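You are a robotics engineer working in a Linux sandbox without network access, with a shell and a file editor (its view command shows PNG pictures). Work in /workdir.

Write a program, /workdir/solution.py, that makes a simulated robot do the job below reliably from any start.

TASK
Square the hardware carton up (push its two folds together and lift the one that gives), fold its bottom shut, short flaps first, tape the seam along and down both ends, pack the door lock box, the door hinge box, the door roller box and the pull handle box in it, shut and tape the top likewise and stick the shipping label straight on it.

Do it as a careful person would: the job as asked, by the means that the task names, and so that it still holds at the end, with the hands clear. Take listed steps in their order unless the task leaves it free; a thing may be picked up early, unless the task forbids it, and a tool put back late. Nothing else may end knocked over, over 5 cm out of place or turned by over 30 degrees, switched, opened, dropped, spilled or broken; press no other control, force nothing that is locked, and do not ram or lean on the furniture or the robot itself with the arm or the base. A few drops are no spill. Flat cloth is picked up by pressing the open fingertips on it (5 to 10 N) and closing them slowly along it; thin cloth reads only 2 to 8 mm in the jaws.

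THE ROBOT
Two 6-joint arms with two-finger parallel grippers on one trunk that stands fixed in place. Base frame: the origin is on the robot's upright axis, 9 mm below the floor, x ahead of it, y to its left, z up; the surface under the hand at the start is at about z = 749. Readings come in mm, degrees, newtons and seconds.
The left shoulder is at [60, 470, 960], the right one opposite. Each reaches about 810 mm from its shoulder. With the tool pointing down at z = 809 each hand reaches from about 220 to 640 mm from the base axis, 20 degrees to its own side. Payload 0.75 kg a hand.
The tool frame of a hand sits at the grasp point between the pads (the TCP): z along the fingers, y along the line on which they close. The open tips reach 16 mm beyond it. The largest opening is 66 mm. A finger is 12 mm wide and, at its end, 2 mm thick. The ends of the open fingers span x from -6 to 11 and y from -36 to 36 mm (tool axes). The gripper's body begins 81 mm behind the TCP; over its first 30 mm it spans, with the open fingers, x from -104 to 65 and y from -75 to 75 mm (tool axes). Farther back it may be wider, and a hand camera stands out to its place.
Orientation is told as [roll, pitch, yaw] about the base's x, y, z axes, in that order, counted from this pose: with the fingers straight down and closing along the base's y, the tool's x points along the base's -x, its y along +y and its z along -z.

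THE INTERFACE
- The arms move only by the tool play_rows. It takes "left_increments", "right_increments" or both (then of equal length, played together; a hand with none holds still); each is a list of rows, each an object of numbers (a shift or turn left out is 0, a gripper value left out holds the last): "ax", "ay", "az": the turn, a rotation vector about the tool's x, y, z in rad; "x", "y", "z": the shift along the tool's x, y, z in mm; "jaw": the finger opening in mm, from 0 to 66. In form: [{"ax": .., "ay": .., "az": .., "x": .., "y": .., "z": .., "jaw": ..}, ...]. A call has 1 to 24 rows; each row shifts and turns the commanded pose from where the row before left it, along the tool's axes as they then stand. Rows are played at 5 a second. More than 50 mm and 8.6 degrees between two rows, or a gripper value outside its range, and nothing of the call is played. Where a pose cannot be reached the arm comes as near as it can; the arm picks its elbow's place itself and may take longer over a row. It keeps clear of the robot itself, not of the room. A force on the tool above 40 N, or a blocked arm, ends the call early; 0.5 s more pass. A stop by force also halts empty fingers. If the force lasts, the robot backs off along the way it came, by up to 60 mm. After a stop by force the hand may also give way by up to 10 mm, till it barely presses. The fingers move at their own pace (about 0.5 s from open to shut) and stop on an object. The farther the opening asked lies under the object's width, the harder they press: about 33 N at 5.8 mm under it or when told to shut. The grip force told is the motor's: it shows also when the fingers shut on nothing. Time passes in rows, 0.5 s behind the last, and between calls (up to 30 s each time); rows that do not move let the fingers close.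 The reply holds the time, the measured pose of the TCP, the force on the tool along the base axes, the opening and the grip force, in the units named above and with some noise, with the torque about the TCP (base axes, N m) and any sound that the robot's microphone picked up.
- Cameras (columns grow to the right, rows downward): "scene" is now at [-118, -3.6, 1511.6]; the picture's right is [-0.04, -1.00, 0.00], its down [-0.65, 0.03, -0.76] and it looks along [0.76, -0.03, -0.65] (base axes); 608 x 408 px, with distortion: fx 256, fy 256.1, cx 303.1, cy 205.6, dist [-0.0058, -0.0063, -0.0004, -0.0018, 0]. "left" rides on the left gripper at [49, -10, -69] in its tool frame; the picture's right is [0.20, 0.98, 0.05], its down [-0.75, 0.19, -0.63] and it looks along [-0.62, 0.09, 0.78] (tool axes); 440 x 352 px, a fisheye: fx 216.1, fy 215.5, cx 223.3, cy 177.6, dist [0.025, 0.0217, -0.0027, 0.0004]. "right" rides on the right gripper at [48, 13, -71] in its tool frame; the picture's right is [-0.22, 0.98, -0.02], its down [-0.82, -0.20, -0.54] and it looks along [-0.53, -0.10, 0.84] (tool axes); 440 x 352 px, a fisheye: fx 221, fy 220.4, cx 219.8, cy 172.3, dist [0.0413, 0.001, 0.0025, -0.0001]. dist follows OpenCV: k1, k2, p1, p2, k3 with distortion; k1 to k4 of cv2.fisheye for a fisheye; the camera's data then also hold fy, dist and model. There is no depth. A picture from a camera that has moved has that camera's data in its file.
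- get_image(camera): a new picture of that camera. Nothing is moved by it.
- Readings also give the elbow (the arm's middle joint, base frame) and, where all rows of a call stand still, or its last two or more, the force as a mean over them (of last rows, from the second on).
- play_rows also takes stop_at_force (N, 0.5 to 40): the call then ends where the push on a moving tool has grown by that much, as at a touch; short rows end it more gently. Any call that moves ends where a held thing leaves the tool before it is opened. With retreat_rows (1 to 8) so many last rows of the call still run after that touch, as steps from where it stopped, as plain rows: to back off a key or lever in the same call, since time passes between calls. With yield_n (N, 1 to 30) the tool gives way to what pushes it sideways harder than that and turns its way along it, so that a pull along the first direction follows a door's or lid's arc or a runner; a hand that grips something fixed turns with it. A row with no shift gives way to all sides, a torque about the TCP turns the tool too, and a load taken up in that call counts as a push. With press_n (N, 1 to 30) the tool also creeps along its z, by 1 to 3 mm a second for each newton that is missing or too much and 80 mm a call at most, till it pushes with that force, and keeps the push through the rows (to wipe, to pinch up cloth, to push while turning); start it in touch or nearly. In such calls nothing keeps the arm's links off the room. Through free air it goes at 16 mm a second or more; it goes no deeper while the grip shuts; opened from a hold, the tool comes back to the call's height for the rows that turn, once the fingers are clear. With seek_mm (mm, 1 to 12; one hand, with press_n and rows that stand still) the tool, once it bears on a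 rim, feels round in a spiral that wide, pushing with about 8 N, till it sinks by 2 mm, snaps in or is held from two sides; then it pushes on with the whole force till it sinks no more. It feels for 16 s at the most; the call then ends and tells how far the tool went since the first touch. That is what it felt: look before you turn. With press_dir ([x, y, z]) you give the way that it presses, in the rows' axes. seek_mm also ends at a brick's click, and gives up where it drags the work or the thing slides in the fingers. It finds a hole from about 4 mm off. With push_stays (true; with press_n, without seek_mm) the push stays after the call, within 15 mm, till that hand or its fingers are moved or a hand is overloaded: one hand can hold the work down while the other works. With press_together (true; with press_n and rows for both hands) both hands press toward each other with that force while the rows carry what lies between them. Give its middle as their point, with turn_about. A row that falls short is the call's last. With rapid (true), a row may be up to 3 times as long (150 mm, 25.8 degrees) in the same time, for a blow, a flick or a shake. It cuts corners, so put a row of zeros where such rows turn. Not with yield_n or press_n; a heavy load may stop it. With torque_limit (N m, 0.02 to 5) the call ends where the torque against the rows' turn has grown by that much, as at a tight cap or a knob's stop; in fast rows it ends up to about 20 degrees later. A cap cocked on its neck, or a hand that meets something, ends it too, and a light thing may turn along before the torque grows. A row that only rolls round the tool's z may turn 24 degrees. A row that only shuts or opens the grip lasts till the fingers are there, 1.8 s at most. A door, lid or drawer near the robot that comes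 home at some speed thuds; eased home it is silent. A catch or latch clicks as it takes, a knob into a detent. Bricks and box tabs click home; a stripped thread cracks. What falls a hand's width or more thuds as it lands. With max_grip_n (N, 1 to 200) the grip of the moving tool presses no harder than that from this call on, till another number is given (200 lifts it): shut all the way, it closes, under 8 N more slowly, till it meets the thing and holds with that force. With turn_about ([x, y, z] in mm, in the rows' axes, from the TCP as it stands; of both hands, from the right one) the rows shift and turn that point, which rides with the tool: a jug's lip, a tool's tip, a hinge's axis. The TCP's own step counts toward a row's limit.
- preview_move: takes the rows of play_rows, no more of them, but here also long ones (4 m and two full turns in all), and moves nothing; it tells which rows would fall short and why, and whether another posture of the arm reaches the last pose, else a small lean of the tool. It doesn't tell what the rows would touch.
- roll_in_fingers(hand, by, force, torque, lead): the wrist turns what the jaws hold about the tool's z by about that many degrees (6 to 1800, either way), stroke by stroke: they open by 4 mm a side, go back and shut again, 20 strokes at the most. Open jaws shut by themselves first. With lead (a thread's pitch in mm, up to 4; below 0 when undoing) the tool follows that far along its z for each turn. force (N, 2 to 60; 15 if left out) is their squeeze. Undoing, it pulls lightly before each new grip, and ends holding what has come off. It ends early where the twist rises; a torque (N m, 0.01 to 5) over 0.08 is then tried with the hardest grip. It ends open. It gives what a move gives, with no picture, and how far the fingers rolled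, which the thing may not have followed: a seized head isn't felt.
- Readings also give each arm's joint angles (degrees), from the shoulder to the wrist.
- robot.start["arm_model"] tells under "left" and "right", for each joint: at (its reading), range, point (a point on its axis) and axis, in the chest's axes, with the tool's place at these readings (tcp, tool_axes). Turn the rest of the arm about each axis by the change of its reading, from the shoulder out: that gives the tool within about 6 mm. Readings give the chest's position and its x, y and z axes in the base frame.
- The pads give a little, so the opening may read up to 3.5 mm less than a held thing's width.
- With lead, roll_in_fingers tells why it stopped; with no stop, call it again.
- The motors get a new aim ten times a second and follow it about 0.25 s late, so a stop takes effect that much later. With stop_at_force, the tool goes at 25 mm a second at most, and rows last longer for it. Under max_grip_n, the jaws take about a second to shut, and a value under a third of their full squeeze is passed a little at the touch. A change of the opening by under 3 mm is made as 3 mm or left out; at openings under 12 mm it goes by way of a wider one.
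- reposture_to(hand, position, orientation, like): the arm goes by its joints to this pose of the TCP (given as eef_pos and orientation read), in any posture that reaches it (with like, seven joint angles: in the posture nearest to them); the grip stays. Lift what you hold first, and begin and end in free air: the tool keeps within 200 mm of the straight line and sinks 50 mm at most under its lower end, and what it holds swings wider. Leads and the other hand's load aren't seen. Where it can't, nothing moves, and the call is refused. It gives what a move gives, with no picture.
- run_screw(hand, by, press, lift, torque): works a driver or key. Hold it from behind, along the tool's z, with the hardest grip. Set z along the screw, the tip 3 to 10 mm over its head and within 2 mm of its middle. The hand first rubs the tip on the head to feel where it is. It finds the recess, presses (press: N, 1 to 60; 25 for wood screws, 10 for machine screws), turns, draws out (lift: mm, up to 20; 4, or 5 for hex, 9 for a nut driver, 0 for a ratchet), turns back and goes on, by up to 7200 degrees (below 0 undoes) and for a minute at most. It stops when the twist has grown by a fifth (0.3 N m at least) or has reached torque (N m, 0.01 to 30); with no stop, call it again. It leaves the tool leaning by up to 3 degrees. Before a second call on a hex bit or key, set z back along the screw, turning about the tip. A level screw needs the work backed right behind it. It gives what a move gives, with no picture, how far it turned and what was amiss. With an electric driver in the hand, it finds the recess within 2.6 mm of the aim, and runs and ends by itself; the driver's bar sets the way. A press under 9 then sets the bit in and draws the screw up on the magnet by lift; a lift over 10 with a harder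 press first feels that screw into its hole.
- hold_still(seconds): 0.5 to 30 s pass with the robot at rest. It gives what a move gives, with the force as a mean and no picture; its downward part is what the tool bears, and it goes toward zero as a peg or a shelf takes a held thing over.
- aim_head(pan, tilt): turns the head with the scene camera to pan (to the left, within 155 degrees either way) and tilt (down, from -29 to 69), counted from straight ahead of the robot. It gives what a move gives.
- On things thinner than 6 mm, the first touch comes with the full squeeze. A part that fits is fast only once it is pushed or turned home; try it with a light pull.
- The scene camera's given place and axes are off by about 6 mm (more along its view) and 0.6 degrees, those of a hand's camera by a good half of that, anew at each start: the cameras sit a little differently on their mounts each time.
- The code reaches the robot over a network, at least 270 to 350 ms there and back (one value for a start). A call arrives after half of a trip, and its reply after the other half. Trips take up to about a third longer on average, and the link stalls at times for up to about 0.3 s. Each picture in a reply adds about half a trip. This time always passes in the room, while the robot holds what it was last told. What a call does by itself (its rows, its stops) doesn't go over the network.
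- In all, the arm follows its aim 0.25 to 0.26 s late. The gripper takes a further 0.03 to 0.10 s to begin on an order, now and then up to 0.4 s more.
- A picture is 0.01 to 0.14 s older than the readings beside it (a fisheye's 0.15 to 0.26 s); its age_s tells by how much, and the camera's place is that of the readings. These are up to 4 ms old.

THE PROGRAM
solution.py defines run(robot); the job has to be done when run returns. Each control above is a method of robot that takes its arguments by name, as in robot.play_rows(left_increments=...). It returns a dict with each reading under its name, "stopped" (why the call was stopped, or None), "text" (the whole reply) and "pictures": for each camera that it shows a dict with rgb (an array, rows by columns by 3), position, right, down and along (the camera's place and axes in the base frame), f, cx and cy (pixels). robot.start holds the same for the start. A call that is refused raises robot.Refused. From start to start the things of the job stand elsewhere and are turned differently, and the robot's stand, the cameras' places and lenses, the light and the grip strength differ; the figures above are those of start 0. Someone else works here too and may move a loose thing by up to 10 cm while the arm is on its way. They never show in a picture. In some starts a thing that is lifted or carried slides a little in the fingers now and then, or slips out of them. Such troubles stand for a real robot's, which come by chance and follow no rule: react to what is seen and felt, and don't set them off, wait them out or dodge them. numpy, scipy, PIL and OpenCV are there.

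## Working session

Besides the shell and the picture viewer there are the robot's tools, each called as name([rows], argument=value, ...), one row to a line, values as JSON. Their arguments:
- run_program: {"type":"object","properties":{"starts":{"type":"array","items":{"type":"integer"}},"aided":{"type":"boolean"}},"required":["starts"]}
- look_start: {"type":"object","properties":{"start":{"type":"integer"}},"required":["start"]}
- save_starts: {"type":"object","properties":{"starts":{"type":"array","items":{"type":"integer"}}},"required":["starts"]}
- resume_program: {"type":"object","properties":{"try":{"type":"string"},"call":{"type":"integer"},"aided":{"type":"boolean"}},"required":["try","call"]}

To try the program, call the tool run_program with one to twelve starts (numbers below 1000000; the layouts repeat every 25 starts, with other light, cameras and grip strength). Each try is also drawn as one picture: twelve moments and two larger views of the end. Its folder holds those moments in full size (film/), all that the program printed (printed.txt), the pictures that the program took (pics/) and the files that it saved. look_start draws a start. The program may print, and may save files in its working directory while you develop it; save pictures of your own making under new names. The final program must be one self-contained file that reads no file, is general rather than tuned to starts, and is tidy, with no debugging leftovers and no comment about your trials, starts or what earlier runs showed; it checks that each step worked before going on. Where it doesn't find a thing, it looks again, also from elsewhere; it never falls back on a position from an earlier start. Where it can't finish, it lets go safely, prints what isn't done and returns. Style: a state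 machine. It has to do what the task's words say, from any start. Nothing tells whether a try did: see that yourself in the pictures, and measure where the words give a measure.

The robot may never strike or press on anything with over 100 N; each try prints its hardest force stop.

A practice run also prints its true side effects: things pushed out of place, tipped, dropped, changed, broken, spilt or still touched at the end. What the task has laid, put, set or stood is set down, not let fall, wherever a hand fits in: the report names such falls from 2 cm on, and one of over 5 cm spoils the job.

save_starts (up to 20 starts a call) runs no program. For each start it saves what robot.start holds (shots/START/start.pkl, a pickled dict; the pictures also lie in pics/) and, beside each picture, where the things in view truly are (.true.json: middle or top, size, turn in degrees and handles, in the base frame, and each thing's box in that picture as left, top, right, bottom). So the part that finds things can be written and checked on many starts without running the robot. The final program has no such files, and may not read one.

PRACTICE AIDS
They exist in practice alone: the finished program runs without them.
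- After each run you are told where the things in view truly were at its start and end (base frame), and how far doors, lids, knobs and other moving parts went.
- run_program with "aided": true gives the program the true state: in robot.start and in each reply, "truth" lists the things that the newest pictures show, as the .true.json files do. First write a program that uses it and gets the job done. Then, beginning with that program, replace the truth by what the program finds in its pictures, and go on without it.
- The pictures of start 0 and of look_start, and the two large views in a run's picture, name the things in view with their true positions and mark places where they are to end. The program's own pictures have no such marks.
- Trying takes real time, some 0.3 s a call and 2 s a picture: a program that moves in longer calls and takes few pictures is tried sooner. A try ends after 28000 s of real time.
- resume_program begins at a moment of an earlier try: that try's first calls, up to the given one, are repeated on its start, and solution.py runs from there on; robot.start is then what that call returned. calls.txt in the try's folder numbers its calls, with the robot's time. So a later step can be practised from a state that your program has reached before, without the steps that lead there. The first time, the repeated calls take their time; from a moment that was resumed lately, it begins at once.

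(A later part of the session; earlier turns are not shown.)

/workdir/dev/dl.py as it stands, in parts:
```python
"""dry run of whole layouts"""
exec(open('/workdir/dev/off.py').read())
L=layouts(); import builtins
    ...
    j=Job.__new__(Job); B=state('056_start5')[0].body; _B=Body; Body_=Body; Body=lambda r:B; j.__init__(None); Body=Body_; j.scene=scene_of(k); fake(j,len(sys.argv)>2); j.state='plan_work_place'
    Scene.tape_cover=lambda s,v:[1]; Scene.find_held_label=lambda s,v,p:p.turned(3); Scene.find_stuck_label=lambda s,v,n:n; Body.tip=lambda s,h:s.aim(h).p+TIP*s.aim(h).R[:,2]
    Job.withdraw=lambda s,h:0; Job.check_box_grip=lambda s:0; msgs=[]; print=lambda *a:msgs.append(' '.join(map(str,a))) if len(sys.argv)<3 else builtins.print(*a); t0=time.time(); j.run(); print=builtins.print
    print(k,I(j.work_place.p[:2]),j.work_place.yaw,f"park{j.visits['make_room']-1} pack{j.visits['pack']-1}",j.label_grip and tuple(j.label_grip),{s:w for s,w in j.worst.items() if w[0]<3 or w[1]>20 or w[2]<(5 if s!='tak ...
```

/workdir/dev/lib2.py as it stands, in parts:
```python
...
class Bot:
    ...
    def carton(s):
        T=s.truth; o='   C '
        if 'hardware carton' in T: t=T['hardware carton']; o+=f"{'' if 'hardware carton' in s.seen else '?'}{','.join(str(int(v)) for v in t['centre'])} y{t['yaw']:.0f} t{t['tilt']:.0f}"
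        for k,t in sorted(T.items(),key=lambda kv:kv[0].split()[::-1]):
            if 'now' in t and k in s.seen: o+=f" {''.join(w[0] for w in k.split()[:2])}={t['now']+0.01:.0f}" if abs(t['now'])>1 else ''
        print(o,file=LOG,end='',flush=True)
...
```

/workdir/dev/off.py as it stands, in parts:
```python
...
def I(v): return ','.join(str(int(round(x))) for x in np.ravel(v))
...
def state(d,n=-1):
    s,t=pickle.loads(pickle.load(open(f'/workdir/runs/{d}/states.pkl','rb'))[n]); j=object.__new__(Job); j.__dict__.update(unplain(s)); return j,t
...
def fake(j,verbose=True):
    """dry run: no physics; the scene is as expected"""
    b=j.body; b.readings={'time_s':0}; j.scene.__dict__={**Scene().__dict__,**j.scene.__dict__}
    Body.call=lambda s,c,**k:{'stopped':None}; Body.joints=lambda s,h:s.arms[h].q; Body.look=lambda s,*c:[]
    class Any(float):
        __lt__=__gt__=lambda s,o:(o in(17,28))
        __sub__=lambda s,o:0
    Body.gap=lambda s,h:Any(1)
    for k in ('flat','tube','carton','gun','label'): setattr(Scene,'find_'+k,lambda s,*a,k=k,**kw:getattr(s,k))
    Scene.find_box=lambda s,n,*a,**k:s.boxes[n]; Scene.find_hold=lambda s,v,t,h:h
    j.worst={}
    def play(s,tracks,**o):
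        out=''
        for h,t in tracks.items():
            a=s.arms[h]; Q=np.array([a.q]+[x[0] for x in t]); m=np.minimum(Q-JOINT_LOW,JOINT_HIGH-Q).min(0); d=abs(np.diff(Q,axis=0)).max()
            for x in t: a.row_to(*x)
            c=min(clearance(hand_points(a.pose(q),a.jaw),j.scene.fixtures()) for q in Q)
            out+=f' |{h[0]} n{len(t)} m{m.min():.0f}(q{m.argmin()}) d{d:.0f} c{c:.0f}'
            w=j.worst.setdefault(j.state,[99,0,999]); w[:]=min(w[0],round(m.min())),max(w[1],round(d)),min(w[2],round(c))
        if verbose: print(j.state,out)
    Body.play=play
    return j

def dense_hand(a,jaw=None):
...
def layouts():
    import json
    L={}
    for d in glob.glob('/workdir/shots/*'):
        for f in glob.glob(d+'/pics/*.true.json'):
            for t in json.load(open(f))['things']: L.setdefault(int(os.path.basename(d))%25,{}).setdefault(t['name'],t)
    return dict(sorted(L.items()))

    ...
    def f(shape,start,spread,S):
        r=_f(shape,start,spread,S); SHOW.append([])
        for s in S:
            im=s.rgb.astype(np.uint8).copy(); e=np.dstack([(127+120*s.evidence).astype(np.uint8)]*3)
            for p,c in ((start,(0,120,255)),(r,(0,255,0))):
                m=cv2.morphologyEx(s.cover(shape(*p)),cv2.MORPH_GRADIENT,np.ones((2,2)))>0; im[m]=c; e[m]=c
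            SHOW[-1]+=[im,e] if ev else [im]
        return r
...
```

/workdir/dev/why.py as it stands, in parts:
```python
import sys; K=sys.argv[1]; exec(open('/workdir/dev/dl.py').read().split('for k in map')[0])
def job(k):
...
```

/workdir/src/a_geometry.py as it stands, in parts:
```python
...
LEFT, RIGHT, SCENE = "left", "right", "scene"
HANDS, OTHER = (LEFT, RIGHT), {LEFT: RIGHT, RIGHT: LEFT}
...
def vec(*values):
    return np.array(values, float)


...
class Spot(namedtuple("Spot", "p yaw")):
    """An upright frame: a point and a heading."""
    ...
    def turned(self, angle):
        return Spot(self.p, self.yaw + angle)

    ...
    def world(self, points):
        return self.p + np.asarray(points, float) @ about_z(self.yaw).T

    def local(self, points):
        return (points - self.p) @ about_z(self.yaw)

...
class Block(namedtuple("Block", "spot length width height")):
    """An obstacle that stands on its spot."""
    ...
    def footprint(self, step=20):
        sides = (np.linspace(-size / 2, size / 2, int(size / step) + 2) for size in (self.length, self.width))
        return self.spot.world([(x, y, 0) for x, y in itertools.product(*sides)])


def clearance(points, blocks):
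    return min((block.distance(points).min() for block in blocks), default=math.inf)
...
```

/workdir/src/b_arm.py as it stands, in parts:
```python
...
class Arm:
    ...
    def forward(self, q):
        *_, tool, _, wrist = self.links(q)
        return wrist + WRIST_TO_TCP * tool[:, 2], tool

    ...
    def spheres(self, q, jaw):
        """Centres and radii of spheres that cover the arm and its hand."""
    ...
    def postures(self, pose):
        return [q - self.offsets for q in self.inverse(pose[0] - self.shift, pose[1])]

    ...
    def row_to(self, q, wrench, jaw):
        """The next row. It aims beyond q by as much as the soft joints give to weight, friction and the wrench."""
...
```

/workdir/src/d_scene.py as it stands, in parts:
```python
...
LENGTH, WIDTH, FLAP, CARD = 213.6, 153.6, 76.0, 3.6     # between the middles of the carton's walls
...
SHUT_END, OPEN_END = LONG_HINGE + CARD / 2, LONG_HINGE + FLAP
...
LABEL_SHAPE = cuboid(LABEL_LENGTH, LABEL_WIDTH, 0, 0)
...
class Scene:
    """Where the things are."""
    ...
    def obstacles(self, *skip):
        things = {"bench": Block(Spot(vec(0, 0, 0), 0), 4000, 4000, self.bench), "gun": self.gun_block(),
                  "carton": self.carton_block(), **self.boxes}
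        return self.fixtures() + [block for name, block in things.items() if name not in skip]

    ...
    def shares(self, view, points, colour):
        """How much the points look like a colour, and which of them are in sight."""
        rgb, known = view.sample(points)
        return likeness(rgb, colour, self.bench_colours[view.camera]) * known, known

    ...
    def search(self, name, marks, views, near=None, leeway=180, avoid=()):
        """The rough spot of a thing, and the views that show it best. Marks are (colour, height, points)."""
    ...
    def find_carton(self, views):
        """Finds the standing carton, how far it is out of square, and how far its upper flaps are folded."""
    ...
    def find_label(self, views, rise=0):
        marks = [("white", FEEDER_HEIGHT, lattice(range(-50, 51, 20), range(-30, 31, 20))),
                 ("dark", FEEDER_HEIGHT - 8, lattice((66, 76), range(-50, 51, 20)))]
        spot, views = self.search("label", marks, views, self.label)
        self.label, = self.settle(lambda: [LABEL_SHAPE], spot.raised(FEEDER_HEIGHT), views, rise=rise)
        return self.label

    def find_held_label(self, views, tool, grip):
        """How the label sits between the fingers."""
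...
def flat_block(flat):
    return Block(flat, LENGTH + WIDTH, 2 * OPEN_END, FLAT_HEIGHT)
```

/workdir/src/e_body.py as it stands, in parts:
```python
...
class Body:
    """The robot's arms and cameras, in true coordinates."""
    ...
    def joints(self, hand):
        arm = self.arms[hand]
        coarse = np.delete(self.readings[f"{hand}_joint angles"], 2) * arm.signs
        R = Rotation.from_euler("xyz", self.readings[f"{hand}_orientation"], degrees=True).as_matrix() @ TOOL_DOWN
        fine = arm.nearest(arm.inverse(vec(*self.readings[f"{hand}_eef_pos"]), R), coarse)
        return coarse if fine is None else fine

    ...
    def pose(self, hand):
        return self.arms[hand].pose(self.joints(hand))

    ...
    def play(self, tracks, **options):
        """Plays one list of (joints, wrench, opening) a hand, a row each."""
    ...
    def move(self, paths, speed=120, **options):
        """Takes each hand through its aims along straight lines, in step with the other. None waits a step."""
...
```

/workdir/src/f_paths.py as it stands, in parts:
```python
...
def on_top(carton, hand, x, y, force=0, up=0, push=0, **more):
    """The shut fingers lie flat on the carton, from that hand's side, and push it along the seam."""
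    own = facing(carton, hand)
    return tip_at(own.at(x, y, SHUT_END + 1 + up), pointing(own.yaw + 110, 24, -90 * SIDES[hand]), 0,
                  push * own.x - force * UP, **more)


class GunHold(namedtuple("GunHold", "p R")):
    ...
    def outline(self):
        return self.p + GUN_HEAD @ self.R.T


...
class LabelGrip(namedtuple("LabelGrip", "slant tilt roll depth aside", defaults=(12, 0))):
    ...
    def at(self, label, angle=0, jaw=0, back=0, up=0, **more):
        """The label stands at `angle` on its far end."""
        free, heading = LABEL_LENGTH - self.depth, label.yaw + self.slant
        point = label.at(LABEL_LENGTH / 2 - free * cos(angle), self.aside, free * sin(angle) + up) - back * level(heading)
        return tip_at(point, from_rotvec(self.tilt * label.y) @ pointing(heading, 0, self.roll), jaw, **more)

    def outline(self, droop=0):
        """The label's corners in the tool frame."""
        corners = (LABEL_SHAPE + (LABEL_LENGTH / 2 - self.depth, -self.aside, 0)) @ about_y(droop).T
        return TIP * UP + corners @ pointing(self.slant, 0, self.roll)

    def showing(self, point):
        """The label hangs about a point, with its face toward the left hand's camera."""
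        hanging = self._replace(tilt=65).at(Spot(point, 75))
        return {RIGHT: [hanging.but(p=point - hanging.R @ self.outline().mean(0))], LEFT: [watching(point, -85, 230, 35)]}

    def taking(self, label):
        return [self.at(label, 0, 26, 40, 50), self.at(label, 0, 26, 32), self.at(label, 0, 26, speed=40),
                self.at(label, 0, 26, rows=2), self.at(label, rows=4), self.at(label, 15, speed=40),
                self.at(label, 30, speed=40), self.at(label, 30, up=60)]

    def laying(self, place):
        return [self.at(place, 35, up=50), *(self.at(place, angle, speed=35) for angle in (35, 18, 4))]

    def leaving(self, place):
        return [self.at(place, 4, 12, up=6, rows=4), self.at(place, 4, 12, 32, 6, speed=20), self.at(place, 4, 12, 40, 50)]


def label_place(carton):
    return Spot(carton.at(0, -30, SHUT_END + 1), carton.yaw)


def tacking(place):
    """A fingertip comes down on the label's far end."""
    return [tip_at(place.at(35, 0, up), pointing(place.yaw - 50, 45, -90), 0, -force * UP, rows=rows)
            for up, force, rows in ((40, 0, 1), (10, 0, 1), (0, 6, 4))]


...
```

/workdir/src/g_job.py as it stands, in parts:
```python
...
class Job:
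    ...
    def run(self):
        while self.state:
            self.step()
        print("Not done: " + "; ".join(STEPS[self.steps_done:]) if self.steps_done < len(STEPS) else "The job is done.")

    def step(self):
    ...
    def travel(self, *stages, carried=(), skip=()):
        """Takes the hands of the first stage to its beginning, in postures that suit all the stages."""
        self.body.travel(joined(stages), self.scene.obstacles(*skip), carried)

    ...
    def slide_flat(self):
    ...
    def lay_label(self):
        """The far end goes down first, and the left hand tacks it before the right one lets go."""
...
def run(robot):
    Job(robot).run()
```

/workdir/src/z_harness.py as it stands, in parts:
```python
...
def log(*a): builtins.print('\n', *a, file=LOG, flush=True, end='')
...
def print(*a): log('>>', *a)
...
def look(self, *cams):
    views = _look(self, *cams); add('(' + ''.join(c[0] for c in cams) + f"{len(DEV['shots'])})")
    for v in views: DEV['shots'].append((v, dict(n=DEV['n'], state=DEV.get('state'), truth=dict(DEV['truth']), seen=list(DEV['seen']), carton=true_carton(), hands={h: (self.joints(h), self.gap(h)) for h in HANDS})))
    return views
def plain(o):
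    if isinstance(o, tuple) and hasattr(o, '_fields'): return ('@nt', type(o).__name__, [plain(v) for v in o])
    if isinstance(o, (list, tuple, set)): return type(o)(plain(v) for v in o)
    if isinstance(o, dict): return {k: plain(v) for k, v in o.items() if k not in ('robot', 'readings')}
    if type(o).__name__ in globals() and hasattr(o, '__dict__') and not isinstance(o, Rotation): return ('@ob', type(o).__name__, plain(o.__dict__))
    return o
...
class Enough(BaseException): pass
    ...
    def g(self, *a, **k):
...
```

```bash
cd /workdir && ./lg 099 '==' 190 | head -50
```

```text
--- 099_start5
 == take_label @334 t=718
 #335 |l 277,134,976 e-2,0,-3 |r 276,-152,978 C 373,-8,802 y150 w90 bt=90 ft=90 lt=90 rt=90 (slr0) {carton 2,-3 -1° s0 87,89,88,110}
 #339 |r 467,-220,872 e-1,-2,-4 (sr3) {label 1,-2 0°}
 #342 |r 521,-219,915 [shipping 546,-232,881 y-111 t51]
 #343 |r 521,-222,935 [shipping 548,-235,902 y-112 t47]
 == lay_label @343 t=737
 #344 |r 370,-29,996 f-9,-10,-3 [shipping 378,-18,954 y-17 t74]
 #345 |l 366,87,1051 e0,3,-2 (sl5) {held 26,38,90,14,-2 agr0.77}
 #348 |r 289,27,1498 e-1,1,-3 [shipping 316,65,1503 y-32 t29]
 #349 |r 309,17,1498 e-20,30,518 dq68 <<right hand out of reach, approached as far as the arm can: row 2 (row 2: the arm can't take that pose from this posture; short by 7.0 mm and 3.0 degr
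 >> Setback in lay_label: right hand out of reach, approached as far as the arm can: row 2 (row 2: the arm can't take that pose from this posture; short by 7.0 mm and 3.0 degrees)
 #350 |l 366,87,1049
 #351 |l 364,113,1080
 #352 |l 362,132,1152
 #353 |l 327,158,1177
 #355 |r 305,10,1506 e-4,-7,8 [shipping 336,45,1510 y-39 t35]
 #356 |r 302,3,1543 e-7,-13,15 f-6,-11,-13 [shipping 332,39,1548 y-39 t35]
 #357 |r 288,-21,1577 e-10,-14,14 f-4,-10,-14 [shipping 319,14,1583 y-38 t35] [shipping 325,28,1569 y-40 t34]
 == smooth_label @358 t=768
 #359 |l 309,89,1016 |r 307,-110,1017 [shipping 339,-133,975 y38 t100] [shipping 332,-128,974 y22 t89] [shipping 334,-131,974 y-16 t96] (slr7) {carton 0,-3 -1° s0 87,98,88,98} {stuck_l
 #363 |l 401,32,905 |r 532,-31,907 e2,-2,1 [shipping 528,2,881 y-4 t41]
 #364 |l 395,30,856 e-5,-2,0 f-11,7,18 |r 496,-41,844 e21,-23,-11 C 365,-11,802 y147 w90 [shipping 520,-16,824 y-29 t47]
 #365 |l 396,31,856 e-4,-1,0 f-10,8,17 |r 506,-17,849 e43,-40,-7 f0,-14,6 [shipping 533,5,822 y-34 t44]
 #366 |l 392,27,857 e-7,-4,0 f-8,2,15 |r 511,-1,840 e41,-38,-16 f20,5,-3 C 361,-12,802 y145 w90 [shipping 530,23,815 y-34 t39]
 #367 |l 400,31,914 |r 466,41,913 e-3,4,-3 C 336,-3,802 y150 w90 [shipping 483,68,891 y-28 t36]
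 #368 |l 308,89,1016 |r 307,-109,1018 [shipping 346,-108,985 y55 t89] (slr10) {carton 0,-3 0° s0 86,96,89,100} {stuck_label 44,-58 9°}
 >> The label is 3.0 degrees off the seam's line.
 == finish @371 t=801
 #372 |l 340,439,986 |r 340,-440,986 [shipping 339,-471,944 y0 t88]
 >> The job is done.
 == end t=806 cpu=3
```

```bash
cd /workdir && ./sv 099 5,6 2; sed -n '/== lay_label/,$p' runs/099_start5/calls.txt | head -3; tail -45 runs/099_start5/calls.txt | sed -n 16,24p | cut -c1-150
python3 - <<'E'
import re
s=open('/workdir/dev/off.py').read()
s=s.replace("            for x in t: a.row_to(*x)\n","            for x in t: a.row_to(*x)\n            if Q[:,4].min()<0<Q[:,4].max(): j.flips.append(j.state[:9]+h[0].upper())\n").replace("    j.worst={}\n","    j.worst={}; j.flips=[]\n")
open('/workdir/dev/off.py','w').write(s)
s=open('/workdir/dev/dl.py').read()
s=s.replace("Scene.find_held_label=lambda s,v,p:p.turned(3)","Scene.find_held_label=lambda s,v,p,g:g._replace(slant=g.slant+5)").replace("j.label_grip and tuple(j.label_grip),","j.label_grip and tuple(j.label_grip[:3]),' '.join(j.flips),")
open('/workdir/dev/dl.py','w').write(s)
E
(python3 dev/dl.py 0,1,2,3,5 & python3 dev/dl.py 6,7,8,9,10; wait) 2>&1 | cut -c1-400
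```

```text
343 736.7 s play_rows
344 741.0 s play_rows
345 743.1 s play_rows
346 743.4 s get_image
347 743.8 s get_image
348 749.9 s play_rows
349 751.2 s play_rows
350 752.6 s play_rows
351 754.0 s play_rows
6 360,-5 -32 park2 pack4 (20, 38, 90) check_tapR turn_overR turn_overR spread_flR check_tapL check_tapR take_labeL take_labeR lay_labelR smooth_laR {'pack': [0, 9, 81]} [] 4s
7 360,-5 -32 park1 pack4 (20, 38, -90) turn_overR spread_flR check_tapL take_labeL take_labeR lay_labelR {'put_gun_back': [0, 9, 97], 'lay_label': [0, 12, 13]} [] 4s
8 360,-5 -32 park2 pack4 (20, 38, 90) slide_flaL slide_flaL turn_overR spread_flR check_tapL take_labeL take_labeR lay_labelR lay_labelR smooth_laR {} [] 6s
0 360,10 -32 park2 pack4 (35, 46, 90) slide_flaL slide_flaL slide_flaL slide_flaL squareL stand_upL stand_upL true_upL turn_overR spread_flR check_tapL take_labeL lay_labelR smooth_laR {} [] 10s
1 360,-5 -32 park1 pack4 (20, 38, 90) make_roomL slide_flaL turn_overR spread_flR check_tapL take_labeL take_labeR lay_labelR lay_labelR smooth_laR {'put_gun_back': [2, 9, 14]} [] 4s
9 360,-5 -28 park2 pack4 (20, 46, 90) slide_flaL slide_flaL check_tapL turn_overL turn_overR spread_flR check_tapL take_labeL take_labeR lay_labelR lay_labelR smooth_laR {} [] 9s
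2 370,-5 -32 park3 pack4 (35, 46, 90) make_roomL slide_flaL check_tapR turn_overR turn_overR spread_flR check_tapL check_tapR take_labeL take_labeR lay_labelR smooth_laR {'lay_label': [1, 12, 7]} [] 5s
10 360,-5 -28 park3 pack4 (20, 46, 90) check_tapL turn_overL turn_overR spread_flR check_tapL take_labeL lay_labelR smooth_laR {'make_room': [7, 8, 2]} [] 12s
3 360,10 -32 park1 pack4 (20, 38, 90) slide_flaL slide_flaL slide_flaL slide_flaL squareL stand_upL stand_upL true_upL check_tapR turn_overR turn_overR spread_flR check_tapL check_tapR take_labeL take_labeR take_labeR lay_labelR lay_labelR smooth_laR {'square': [10, 11, 4]} [] 10s
5 360,-5 -32 park2 pack4 (20, 38, 90) turn_overR spread_flR check_tapL take_labeL take_labeR lay_labelR lay_labelR smooth_laR {'put_gun_back': [0, 9, 84]} [] 4s
```

View /workdir/v/a.png

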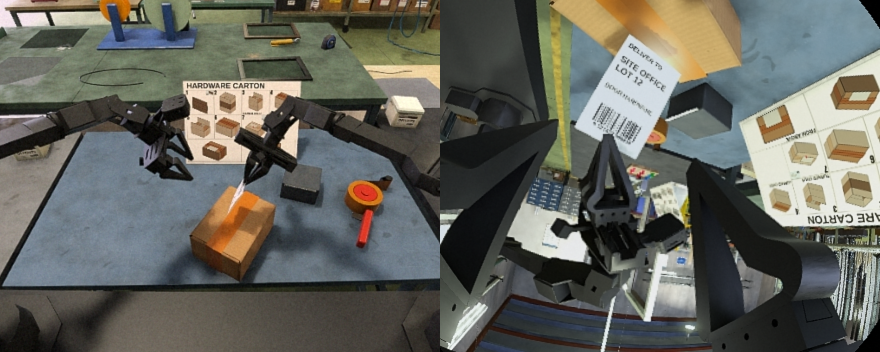

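```bash
cd /workdir && python3 - <<'E'
exec(open('/workdir/dev/off.py').read())
j=state('099_start5',343)[0]; fake(j)
Scene.find_held_label=lambda s,v,p,g:g._replace(slant=26,depth=14,aside=-2)
sw=Body.swing
def swing(s,ways,jaws=None):
    for h,w in ways.items(): print(h,len(w),I(s.arms[h].q),' | '.join(I(q) for q in (w[20:30] if len(w)>24 else [])+w[-1:]))
    sw(s,ways,jaws)
Body.swing=swing
j.lay_label()
E
```

```text
right 17 40,13,114,94,-26,23 45,28,65,27,77,48
lay_label  |r n17 m41(q2) d6 c107
left 6 -57,-13,125,-2,30,-6 -40,3,94,-36,53,53
lay_label  |l n6 m45(q2) d10 c146
right 47 45,28,65,27,77,48 59,11,46,70,31,40 | 60,10,47,73,24,37 | 61,10,49,75,18,35 | 62,9,51,78,11,32 | 63,8,52,81,4,30 | 65,8,54,84,-3,27 | 66,7,55,87,-9,25 | 67,6,57,90,-16,22 | 68,5,58,93,-23,19 | 69,5,60,96,-29,17 | 79,25,89,115,-67,31
lay_label  |r n47 m1(q2) d7 c115
left 12 -40,3,94,-36,53,53 -34,35,87,-83,53,20
lay_label  |l n12 m35(q1) d4 c161
lay_label  |r n18 m34(q1) d1 c13
lay_label  |l n14 m35(q1) d12 c138
lay_label  |r n4 m34(q1) d0 c13
lay_label  |r n8 m35(q1) d0 c18
lay_label  |r n2 m35(q1) d3 c18
lay_label  |l n4 m35(q1) d2 c138
```

```bash
cd /workdir && ./ed e <<'E'
    def restart(self, hand):
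...
    def anchor(
=>
    def restart(self, hand):
        """After a stop the robot commands the pose that it measures."""
        self.arms[hand].start_at(self.joints(hand))

    def anchor(
====
    def swing(self, ways, jaws=None):
...
    def route(
=>
    def swing(self, ways, jaws):
        """Takes the arms through these postures. Where a wrist is straight, rows fail, so there the arm goes by its joints."""
        while ways:
            legs = {hand: list(itertools.takewhile(self.arms[hand].bent_alike, way)) for hand, way in ways.items()}
            self.play({hand: [(q, np.zeros(6), jaws[hand]) for q in leg or [self.arms[hand].q]] for hand, leg in legs.items()})
            ways = {hand: way[len(legs[hand]):] for hand, way in ways.items() if len(way) > len(legs[hand])}
            for hand, way in ways.items():
                while len(way) > 1 and abs(way[0][4]) <= STRAIGHT:
                    way.pop(0)
                self.arms[hand].start_at(way.pop(0))
                self.anchor(hand)
            ways = {hand: way for hand, way in ways.items() if way}

    def route(
====
abs(q - arm.q).max() / 90)
=>
abs(q - arm.q).max() / 45)
E
./ed b <<'E'
OPEN = 66
=>
STRAIGHT = 9                                            # degrees within which the wrist counts as straight
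OPEN = 66
====
    def links(self, q):
=>
    def start_at(self, q):
        self.q, self.sent, self.wrench, self.trend = q, self.forward(q), np.zeros(6), np.zeros(6)

    def bent_alike(self, q):
        return q[4] * np.sign(self.q[4]) > STRAIGHT

    def links(self, q):
E
./ed g <<'E'
        body.move({RIGHT: grip.taking(label)})
        return "lay_label"

    def lay_label(self):
...
    def smooth_label(self):
=>
        body.move({RIGHT: grip.taking(label)})
        return "aim_label"

    def aim_label(self):
        """Sees how the label sits between the fingers, and takes it over its place."""
        body, scene, grip = self.body, self.scene, self.label_grip
        for hand, aims in grip.showing(scene.carton.at(0, 0, SHUT_END + 100)).items():
            self.travel({hand: aims}, carried=grip.outline() if hand == RIGHT else ())
        views = body.look(SCENE, *HANDS)
        with contextlib.suppress(Setback):
            scene.find_label(views[:1])
            return "take_label"
        grip = self.label_grip = scene.find_held_label(views[:2], body.pose(RIGHT), grip)
        place = label_place(scene.find_carton(views))
        self.travel({LEFT: [on_top(scene.carton, LEFT, 0, -90, up=90), *tacking(place)]})
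        self.travel({RIGHT: grip.laying(place) + grip.leaving(place)}, carried=grip.outline(12))
        return "lay_label"

    def lay_label(self):
        """The far end goes down first, and the left hand tacks it before the right one lets go."""
        body, grip, place = self.body, self.label_grip, label_place(self.scene.carton)
        body.move({RIGHT: grip.laying(place)}, 30)
        body.move({LEFT: tacking(place)}, 60)
        for aim in grip.leaving(place):
            body.move({RIGHT: [aim]})
        body.move({LEFT: tacking(place)[1::-1]}, 60)
        return "smooth_label"

    def smooth_label(self):
E
cat > dev/x.py <<'E'
def extra(self):
    while self.state!='lay_label': self.step()
    DEV['states'][DEV['n']] = pickle.dumps((plain(self.__dict__), DEV['truth'])); log('== lay',DEV['n'])
    body, grip, place = self.body, self.label_grip, label_place(self.scene.carton)
    log(I(place.p),place.yaw)
    for a in grip.laying(place): body.move({RIGHT:[a]},30); body.look(LEFT)
    body.move({LEFT: tacking(place)}, 60); body.look(RIGHT)
    for aim in grip.leaving(place):
        body.move({RIGHT: [aim]}); body.look(RIGHT)
    body.move({LEFT: tacking(place)[1::-1]}, 60); body.look(RIGHT)
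    self.state='smooth_label'; self.run()
E
./mk resume=098_start5:334 extra=x
```

```text
(no output)
```

resume_program(try="098_start5", call=334, aided=true)

```text
start 5: the program ran to its end; ended at 845 s after 91 calls; force stops 0; side effects: hp label is still touched; picture: runs/100_start5/film.png
truly, at the start (base frame, mm): door lock box middle [633.0, 101.0, 768.0], turned -165.0 degrees; hardware carton inside top [397.0, 149.0, 828.0], turned -115.0 degrees; door hinge box middle [649.0, 233.0, 765.0], turned -65.0 degrees; door roller box middle [395.0, 355.0, 769.0], turned 97.0 degrees; pull handle box middle [326.0, 415.0, 764.0], turned 83.0 degrees; shipping label middle [549.0, -227.0, 825.0], turned -107.0 degrees; hardware carton back wall middle [373.0, -6.0, 761.0], turned to 178.0 degrees (shut 90.0, open 0.0); hardware carton back top flap middle [454.0, -43.0, 761.0], turned to 0.0 degrees (shut 90.0, open 0.0); hardware carton back bottom flap middle [293.0, 32.0, 761.0], turned to 0.0 degrees (shut 90.0, open 0.0); hardware carton left bottom flap middle [373.0, 193.0, 758.0], turned to 0.0 degrees (shut 90.0, open 0.0); hardware carton front bottom flap middle [357.0, 168.0, 752.0], turned to 0.0 degrees (shut 90.0, open 0.0); hardware carton left wall middle [450.0, 157.0, 758.0], turned to 2.0 degrees (shut 90.0, open 0.0); hardware carton front top flap middle [517.0, 92.0, 752.0], turned to 0.0 degrees (shut 90.0, open 0.0); hardware carton left top flap middle [527.0, 121.0, 758.0], turned to 0.0 degrees (shut 90.0, open 0.0); label feeder middle [574.0, -235.0, 787.0], turned -107.0 degrees; red tape gun middle [476.0, -419.0, 779.0], turned -27.0 degrees
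truly, at the end (base frame, mm): hardware carton middle [333.0, -74.0, 802.0], turned 150.0 degrees; shipping label middle [332.0, -466.0, 941.0], turned -91.0 degrees; red tape gun middle [481.0, -424.0, 779.0], turned -28.0 degrees; label feeder middle [574.0, -235.0, 787.0], turned -107.0 degrees; hardware carton front top flap middle [352.0, -41.0, 853.0], turned to 90.3 degrees (shut 90.0, open 0.0); hardware carton left top flap middle [432.0, -42.0, 849.0], turned to 90.0 degrees (shut 90.0, open 0.0); hardware carton back wall middle [412.0, 58.0, 802.0], turned to 89.5 degrees (shut 90.0, open 0.0); hardware carton right top flap middle [313.0, 26.0, 849.0], turned to 90.0 degrees (shut 90.0, open 0.0); hardware carton back top flap middle [393.0, 25.0, 853.0], turned to 90.3 degrees (shut 90.0, open 0.0); hardware carton left wall middle [465.0, -62.0, 802.0], turned to 90.5 degrees (shut 90.0, open 0.0); hardware carton right wall middle [280.0, 46.0, 802.0], turned to 90.5 degrees (shut 90.0, open 0.0)
truly, parts that move: hardware carton back wall turns from 90 (shut) to 0 (open) degrees: 178 at the start, 89.5 to 178 on the way, 89.5 at the end; hardware carton back top flap turns from 90 (shut) to 0 (open) degrees: 0 at the start, 0 to 90.3 on the way, 90.3 at the end; hardware carton back bottom flap turns from 90 (shut) to 0 (open) degrees: 0 at the start, 0 to 0 on the way, 0 at the end; hardware carton left bottom flap turns from 90 (shut) to 0 (open) degrees: 0 at the start, 0 to 89.7 on the way, 89.7 at the end; hardware carton front bottom flap turns from 90 (shut) to 0 (open) degrees: 0 at the start, 0 to 0 on the way, 0 at the end; hardware carton left wall turns from 90 (shut) to 0 (open) degrees: 2 at the start, 2 to 90.5 on the way, 90.5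 at the end; hardware carton front top flap turns from 90 (shut) to 0 (open) degrees: 0 at the start, 0 to 90.3 on the way, 90.3 at the end; hardware carton left top flap turns from 90 (shut) to 0 (open) degrees: 0 at the start, 0 to 90 on the way, 90 at the end
```

```bash
cd /workdir && ./lg 100 '==' 190 | head -50
```

```text
--- 100_start5
 == take_label @334 t=718
 #335 |l 222,67,1011 e0,0,-3 |r 277,-152,978 C 372,-8,802 y150 w90 bt=90 ft=90 lt=90 rt=90
 #337 |l 278,133,978 (slr0) {carton 1,-3 0° s0 87,88,87,112}
 #341 |r 324,-102,958 e0,-2,-6
 #343 |r 466,-219,874 (sr3) {label 0,-2 -0°}
 #346 |r 520,-220,916 [shipping 547,-232,883 y-110 t48]
 #347 |r 520,-220,936 [shipping 548,-232,903 y-110 t47]
 == aim_label @347 t=740
 #348 |r 527,-151,963 [shipping 556,-153,929 y-97 t50] [shipping 523,-34,957 y-70 t51]
 #350 |r 369,-29,997 f-10,-11,-4 [shipping 376,-16,955 y-17 t74]
 #351 |l 365,85,1051 (slr5) {label 327,-199 -62°}
 == take_label @354 t=748
 #355 |l 280,132,980 |r 278,-151,978 [shipping 322,-154,941 y54 t96] [shipping 317,-151,941 y53 t90] (slr8) {carton 2,-3 -0° s0 87,95,88,109}
 >> Setback in take_label: the right hand cannot work at [ 781. -165. 885.]
 #359 |l 280,132,980 [shipping 315,-151,940 y56 t90]
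 #360 |l 267,151,1012
 #361 |l 256,165,1088 e-3,-1,1
 #362 |l 233,200,1119 e-2,-1,1
 #364 |r 276,-151,978
 #365 |r 262,-169,1011 [shipping 298,-170,972 y56 t89]
 #366 |r 251,-183,1086 [shipping 289,-186,1047 y57 t90]
 #367 |r 230,-219,1117 [shipping 267,-223,1078 y56 t91]
 == take_label @368 t=769
 #369 |l 281,133,978 |r 278,-153,978 [shipping 314,-159,937 y54 t91] (slr11) {carton 2,-3 -0° s0 87,90,87,120}
 >> Setback in take_label: the right hand cannot work at [ 781. -165. 885.]
 #373 |l 281,133,978
 #374 |l 267,152,1012
 #375 |l 258,167,1087
 #376 |l 233,201,1118
 #378 |r 279,-153,975 [shipping 313,-160,934 y54 t90]
 #379 |r 266,-172,1011 [shipping 303,-182,970 y50 t93]
 #380 |r 256,-186,1085 [shipping 290,-194,1044 y53 t90]
 #381 |r 232,-221,1117 [shipping 267,-231,1076 y53 t91]
 == take_label @382 t=788
 #383 |l 282,134,979 |r 279,-153,978 [shipping 313,-163,937 y49 t91] [shipping 310,-161,936 y53 t87] [shipping 313,-164,936 y49 t91] (slr14) {carton 2,-2 -0° s0 87,89,87,109}
 >> Setback in take_label: the right hand cannot work at [ 781. -165. 885.]
 #387 |l 283,135,977 e1,1,-3
 #388 |l 271,153,1012
 #389 |l 259,167,1088
 #390 |l 234,202,1118
 #392 |r 280,-153,975
 #393 |r 268,-171,1011 [shipping 301,-183,970 y54 t91]
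 #394 |r 256,-186,1085 [shipping 288,-197,1044 y55 t90]
 #395 |r 232,-221,1117 [shipping 264,-232,1076 y56 t90]
 == take_label @396 t=806
 #397 |l 280,134,978 |r 278,-151,977 [shipping 309,-163,935 y55 t91] (slr17) {carton 2,-3 -0° s0 87,91,89,125}
 >> Setback in take_label: the right hand cannot work at [ 781. -165. 885.]
 #401 |l 280,133,976
 #402 |l 267,153,1011
```

```bash
cd /workdir && ./ed g <<'E'
        with contextlib.suppress(Setback):
            scene.find_label(views[:1])
            return "take_label"
        grip = self.label_grip
=>
        if scene.shares(views[0], scene.label.world(0.7 * LABEL_SHAPE), "white")[0].mean() > 0.6:
            print("The label has stayed on the feeder.")
            return "take_label"
        grip = self.label_grip
E
./ed d <<'E'
        spot, views = self.search("label", marks, views, self.label)
=>
        spot, views = self.search("label", marks, views, self.label, avoid=[self.leaflet] if self.leaflet else [])
E
sed -i "s/    while self.state!='lay_label': self.step()/    for _ in range(2): self.step()\n    assert self.state=='lay_label'/" dev/x.py; ./mk resume=098_start5:334 extra=x
```

```text
(no output)
```

resume_program(try="098_start5", call=334, aided=true)

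```text
start 5: the program ran to its end; ended at 826 s after 58 calls; force stops 0; side effects: none; picture: runs/101_start5/film.png
truly, at the start (base frame, mm): door lock box middle [633.0, 101.0, 768.0], turned -165.0 degrees; hardware carton inside top [397.0, 149.0, 828.0], turned -115.0 degrees; door hinge box middle [649.0, 233.0, 765.0], turned -65.0 degrees; door roller box middle [395.0, 355.0, 769.0], turned 97.0 degrees; pull handle box middle [326.0, 415.0, 764.0], turned 83.0 degrees; shipping label middle [549.0, -227.0, 825.0], turned -107.0 degrees; hardware carton back wall middle [373.0, -6.0, 761.0], turned to 178.0 degrees (shut 90.0, open 0.0); hardware carton back top flap middle [454.0, -43.0, 761.0], turned to 0.0 degrees (shut 90.0, open 0.0); hardware carton back bottom flap middle [293.0, 32.0, 761.0], turned to 0.0 degrees (shut 90.0, open 0.0); hardware carton left bottom flap middle [373.0, 193.0, 758.0], turned to 0.0 degrees (shut 90.0, open 0.0); hardware carton front bottom flap middle [357.0, 168.0, 752.0], turned to 0.0 degrees (shut 90.0, open 0.0); hardware carton left wall middle [450.0, 157.0, 758.0], turned to 2.0 degrees (shut 90.0, open 0.0); hardware carton front top flap middle [517.0, 92.0, 752.0], turned to 0.0 degrees (shut 90.0, open 0.0); hardware carton left top flap middle [527.0, 121.0, 758.0], turned to 0.0 degrees (shut 90.0, open 0.0); label feeder middle [574.0, -235.0, 787.0], turned -107.0 degrees; red tape gun middle [476.0, -419.0, 779.0], turned -27.0 degrees
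truly, at the end (base frame, mm): hardware carton middle [334.0, -62.0, 802.0], turned 145.0 degrees; shipping label middle [359.0, -27.0, 855.0], turned -123.0 degrees; red tape gun middle [481.0, -424.0, 779.0], turned -28.0 degrees; label feeder middle [575.0, -235.0, 787.0], turned -108.0 degrees; hardware carton right top flap middle [322.0, 39.0, 849.0], turned to 90.0 degrees (shut 90.0, open 0.0); hardware carton right wall middle [290.0, 61.0, 802.0], turned to 90.5 degrees (shut 90.0, open 0.0); hardware carton back wall middle [423.0, 64.0, 802.0], turned to 89.5 degrees (shut 90.0, open 0.0); hardware carton front top flap middle [356.0, -31.0, 853.0], turned to 90.3 degrees (shut 90.0, open 0.0); hardware carton back top flap middle [401.0, 32.0, 853.0], turned to 90.3 degrees (shut 90.0, open 0.0); hardware carton left top flap middle [435.0, -38.0, 849.0], turned to 90.0 degrees (shut 90.0, open 0.0); hardware carton left wall middle [466.0, -60.0, 802.0], turned to 90.5 degrees (shut 90.0, open 0.0)
truly, parts that move: hardware carton back wall turns from 90 (shut) to 0 (open) degrees: 178 at the start, 89.5 to 178 on the way, 89.5 at the end; hardware carton back top flap turns from 90 (shut) to 0 (open) degrees: 0 at the start, 0 to 90.3 on the way, 90.3 at the end; hardware carton back bottom flap turns from 90 (shut) to 0 (open) degrees: 0 at the start, 0 to 0 on the way, 0 at the end; hardware carton left bottom flap turns from 90 (shut) to 0 (open) degrees: 0 at the start, 0 to 89.7 on the way, 89.7 at the end; hardware carton front bottom flap turns from 90 (shut) to 0 (open) degrees: 0 at the start, 0 to 0 on the way, 0 at the end; hardware carton left wall turns from 90 (shut) to 0 (open) degrees: 2 at the start, 2 to 90.5 on the way, 90.5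 at the end; hardware carton front top flap turns from 90 (shut) to 0 (open) degrees: 0 at the start, 0 to 90.3 on the way, 90.3 at the end; hardware carton left top flap turns from 90 (shut) to 0 (open) degrees: 0 at the start, 0 to 90 on the way, 90 at the end
```

```bash
cd /workdir && ./lg 101 '== aim' 190 | head -45
```

```text
--- 101_start5
 == aim_label @347 t=740
 #348 |r 527,-151,962 [shipping 558,-152,927 y-97 t50] [shipping 524,-32,956 y-69 t50]
 #350 |r 369,-29,997 f-10,-11,-4 [shipping 375,-15,952 y-16 t74]
 #351 |l 365,84,1052 (slr5) {held 24,38,90,11,-2 agr0.79} {carton 0,-3 1° s0 85,85,85,86}
 #355 |l 417,67,946
 #356 |r 329,53,1156 [shipping 354,85,1131 y-48 t39] [shipping 387,62,1121 y-67 t42]
 #358 |r 332,-25,965 [shipping 358,-38,928 y-119 t53]
 == lay 358
 357,-37,856 -29.77
 #359 |r 332,-24,964 (l8)
 #361 |r 332,-25,916 [shipping 366,-43,888 y-119 t37] (l9)
 #363 |r 321,-19,887 [shipping 360,-40,874 y-118 t18] (l10)
 #365 |r 318,-17,870 e1,-1,7 [shipping 358,-39,866 y-119 t0] (l11)
 #367 |l 385,-54,857 (r12)
 #369 |r 317,-17,867 [shipping 357,-37,862 y-119 t0] (r13)
 #371 |r 285,-14,867 [shipping 356,-37,855 y-119 t0] (r14)
 #373 |r 277,-11,911 (r15)
 #375 |l 387,-53,892 e0,1,-4 (r16)
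 == smooth_label @376 t=783
 #377 |l 308,90,1016 |r 259,30,1189
 #379 |r 306,-111,1016 (slr17) {carton 1,-2 -0° s0 87,97,89,106} {stuck_label -1,-2 0°}
 #383 |l 397,33,907 |r 385,-56,904
 #384 |l 399,34,856 f-5,4,15 |r 319,-36,855 e-10,6,-1
 #385 |l 406,38,856 e9,6,0 f-3,3,15 |r 320,-3,855 C 378,1,802 y145 w90 [shipping 358,-27,855 y-123 t0]
 #386 |l 407,38,856 e9,6,0 f-2,4,14 |r 336,5,855 e10,-6,-1
 #387 |l 401,35,914 e4,3,-2 |r 325,12,914
 #388 |l 309,90,1016 |r 307,-108,1019 (slr20) {carton 1,-3 0° s0 87,88,91,103} {stuck_label -1,-2 -0°}
 >> The label is 1.2 degrees off the seam's line.
 == finish @391 t=821
 #392 |l 340,438,984 |r 340,-441,985
 >> The job is done.
 == end t=826 cpu=3
```

```bash
cd /workdir && ./sv 101 11,12,13,14,16,22 3; ./lg 095_start0 '== slide_flat' 170 | head -16
```

```text
--- 095_start0
 == slide_flat @63 t=111
 #64 |l 340,151,964 |r 349,-37,966 e-2,2,2 f-6,-10,-2 C 418,61,756 y-56 w2 (slr35) {flat 0,-1 0°}
 #68 |l 390,148,805 g13.7 |r 447,-26,809 e2,0,3 f-9,-8,3 (slr38) {flat 0,-1 1°}
 #72 |l 448,148,804 e2,2,-2 |r 392,-27,801 e0,-1,-5 C 420,56,756 y-90 w2
 == slide_flat @72 t=126
 #73 |l 342,151,963 |r 352,-40,962 (slr41) {flat -1,0 1°}
 #77 |l 392,141,804 g19.8 |r 448,-32,806 f-8,-9,3 (slr44) {flat 1,1 1°}
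 #81 |l 409,143,763 e-38,-1,-43 dq10 |r 437,-35,767 e44,-8,-39 f-9,-8,3 STOP stopped in row 11 (left hand): the force on the tool passed its limit at 40 N (the readings 
 >> Setback in slide_flat: stopped in row 11 (left hand): the force on the tool passed its limit at 40 N (the readings are from after the stop); the commanded pose is now
 #82 |l 407,140,766 e-2,-3,3
 #83 |l 408,140,800 e-1,-3,7
 #84 |l 398,148,877 e-5,-4,6
 #85 |l 364,180,930 e-4,-2,6
 #87 |r 444,-34,772 e5,2,4
 #88 |r 446,-33,806 e7,2,9
```

View /workdir/v/a.png

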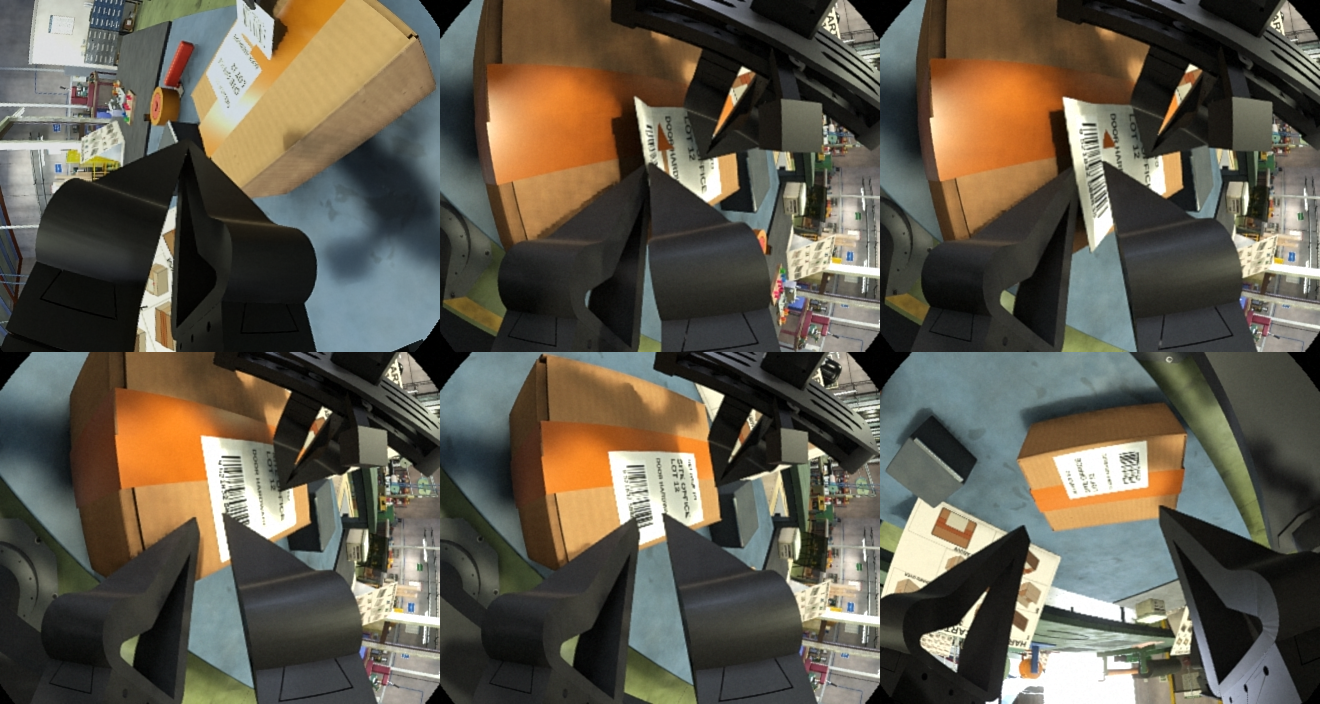

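```bash
cd /workdir && python3 - <<'E'
exec(open('/workdir/dev/off.py').read())
for n in (63,72):
    j=state('095_start0',n)[0]; fake(j,False)
    pl=Body.play
    def play(s,tr,**o):
        if len(tr[LEFT])>12 and tr[LEFT][5][1].any():
            for i in range(0,len(tr[LEFT]),3):
                P={h:s.arms[h].pose(tr[h][i][0]) for h in HANDS}
                S=[s.arms[h].spheres(tr[h][i][0],0) for h in HANDS]
                print(i,*(f"{I(P[h].p+16*P[h].R[:,2])} pitch{math.degrees(math.asin(-P[h].R[2,2])):.0f} q{I(tr[h][i][0])} |" for h in HANDS),round(cdist(dense_hand(P[LEFT]),dense_hand(P[RIGHT])).min()),[round(clearance(dense_hand(P[h]),j.scene.obstacles('carton','bench'))) for h in HANDS])
        pl(s,tr,**o)
    Body.play=play
    j.slide_flat(); print(j.squaring_place, j.scene.flat, j.scene.label)
E
grep -n 'feeder' runs/095_start0/log.txt | cut -c1-60,200-400 | head; grep '#81' runs/095_start0/log.txt | cut -c170-400
```

```text
0 391,146,806 pitch68 q-43,21,114,-12,22,24 | 445,-26,806 pitch68 q49,41,76,2,40,-8 | 81 [116, 50]
3 391,146,761 pitch68 q-43,28,114,-16,15,28 | 445,-26,761 pitch68 q49,46,77,3,35,-9 | 81 [104, 31]
6 391,146,756 pitch68 q-43,28,114,-17,14,29 | 445,-26,756 pitch68 q49,47,77,3,34,-9 | 81 [103, 28]
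9 418,150,756 pitch68 q-39,31,110,-18,17,33 | 418,-30,756 pitch68 q51,43,84,2,31,-6 | 69 [130, 29]
12 446,146,756 pitch68 q-37,34,104,-18,20,34 | 392,-26,756 pitch68 q54,41,88,0,29,-2 | 81 [137, 38]
15 446,146,773 pitch68 q-37,31,104,-16,23,32 | 392,-26,773 pitch68 q54,39,88,0,31,-2 | 81 [142, 46]
Spot(p=array([420.,  60., 749.]), yaw=-134) Spot(p=array([418.7,  60.1, 749. ]), yaw=np.float64(-91.19999999999999)) Spot(p=array([ 465.4, -204.6,  824.5]), yaw=np.float64(11.799999999999999))
0 392,146,806 pitch68 q-42,21,113,-12,22,24 | 446,-26,806 pitch68 q49,42,76,2,40,-8 | 81 [117, 50]
3 392,146,761 pitch68 q-42,28,114,-16,15,28 | 446,-26,761 pitch68 q49,46,77,3,35,-9 | 81 [105, 30]
6 392,146,756 pitch68 q-42,29,114,-17,14,29 | 446,-26,756 pitch68 q49,47,77,3,35,-9 | 81 [104, 28]
9 419,150,756 pitch68 q-39,31,110,-18,17,33 | 419,-30,756 pitch68 q51,44,84,2,31,-7 | 69 [130, 29]
12 447,146,756 pitch68 q-37,34,103,-18,20,34 | 393,-26,756 pitch68 q54,41,88,0,29,-2 | 81 [137, 38]
15 447,146,773 pitch68 q-37,32,103,-16,23,32 | 393,-26,773 pitch68 q54,39,88,0,31,-2 | 81 [142, 46]
Spot(p=array([420.,  60., 749.]), yaw=-134) Spot(p=array([419.8,  60. , 749. ]), yaw=np.float64(-126.19999999999999)) Spot(p=array([ 465.4, -204.6,  824.5]), yaw=np.float64(11.799999999999999))
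 are from after the  C 427,56,757 y-93 w2
```

```bash
cd /workdir && python3 - <<'E'
exec(open('/workdir/dev/off.py').read())
L=layouts()
for k in (0,3,8,9,17):
    T=L[k]; f=T['label feeder']; l=T['shipping label']; s=Spot(vec(*l['centre']),l['yaw']+90)
    t=T['hardware carton']; c=Spot(vec(*t['centre'][:2],0),t['yaw']); fl=Spot(c.at(WIDTH/2,0,0),c.yaw)
    print(k,f['size'],s.local(vec(*f['centre'])),round(clearance(flat_block(fl).footprint(5),[Block(Spot(vec(*f['centre'][:2],0),f['yaw']),*f['size'])])))
E
```

```text
0 [120.0, 118.0, 75.0] [ 26.5  -0.5 -38. ] -3
3 [120.0, 118.0, 75.0] [ 25.5  -0.6 -38. ] -5
8 [120.0, 118.0, 75.0] [ 26.1   0.2 -38. ] 66
9 [120.0, 118.0, 75.0] [ 26.    0.2 -38. ] 2
17 [120.0, 118.0, 75.0] [ 25.1  -0.3 -37. ] 34
```

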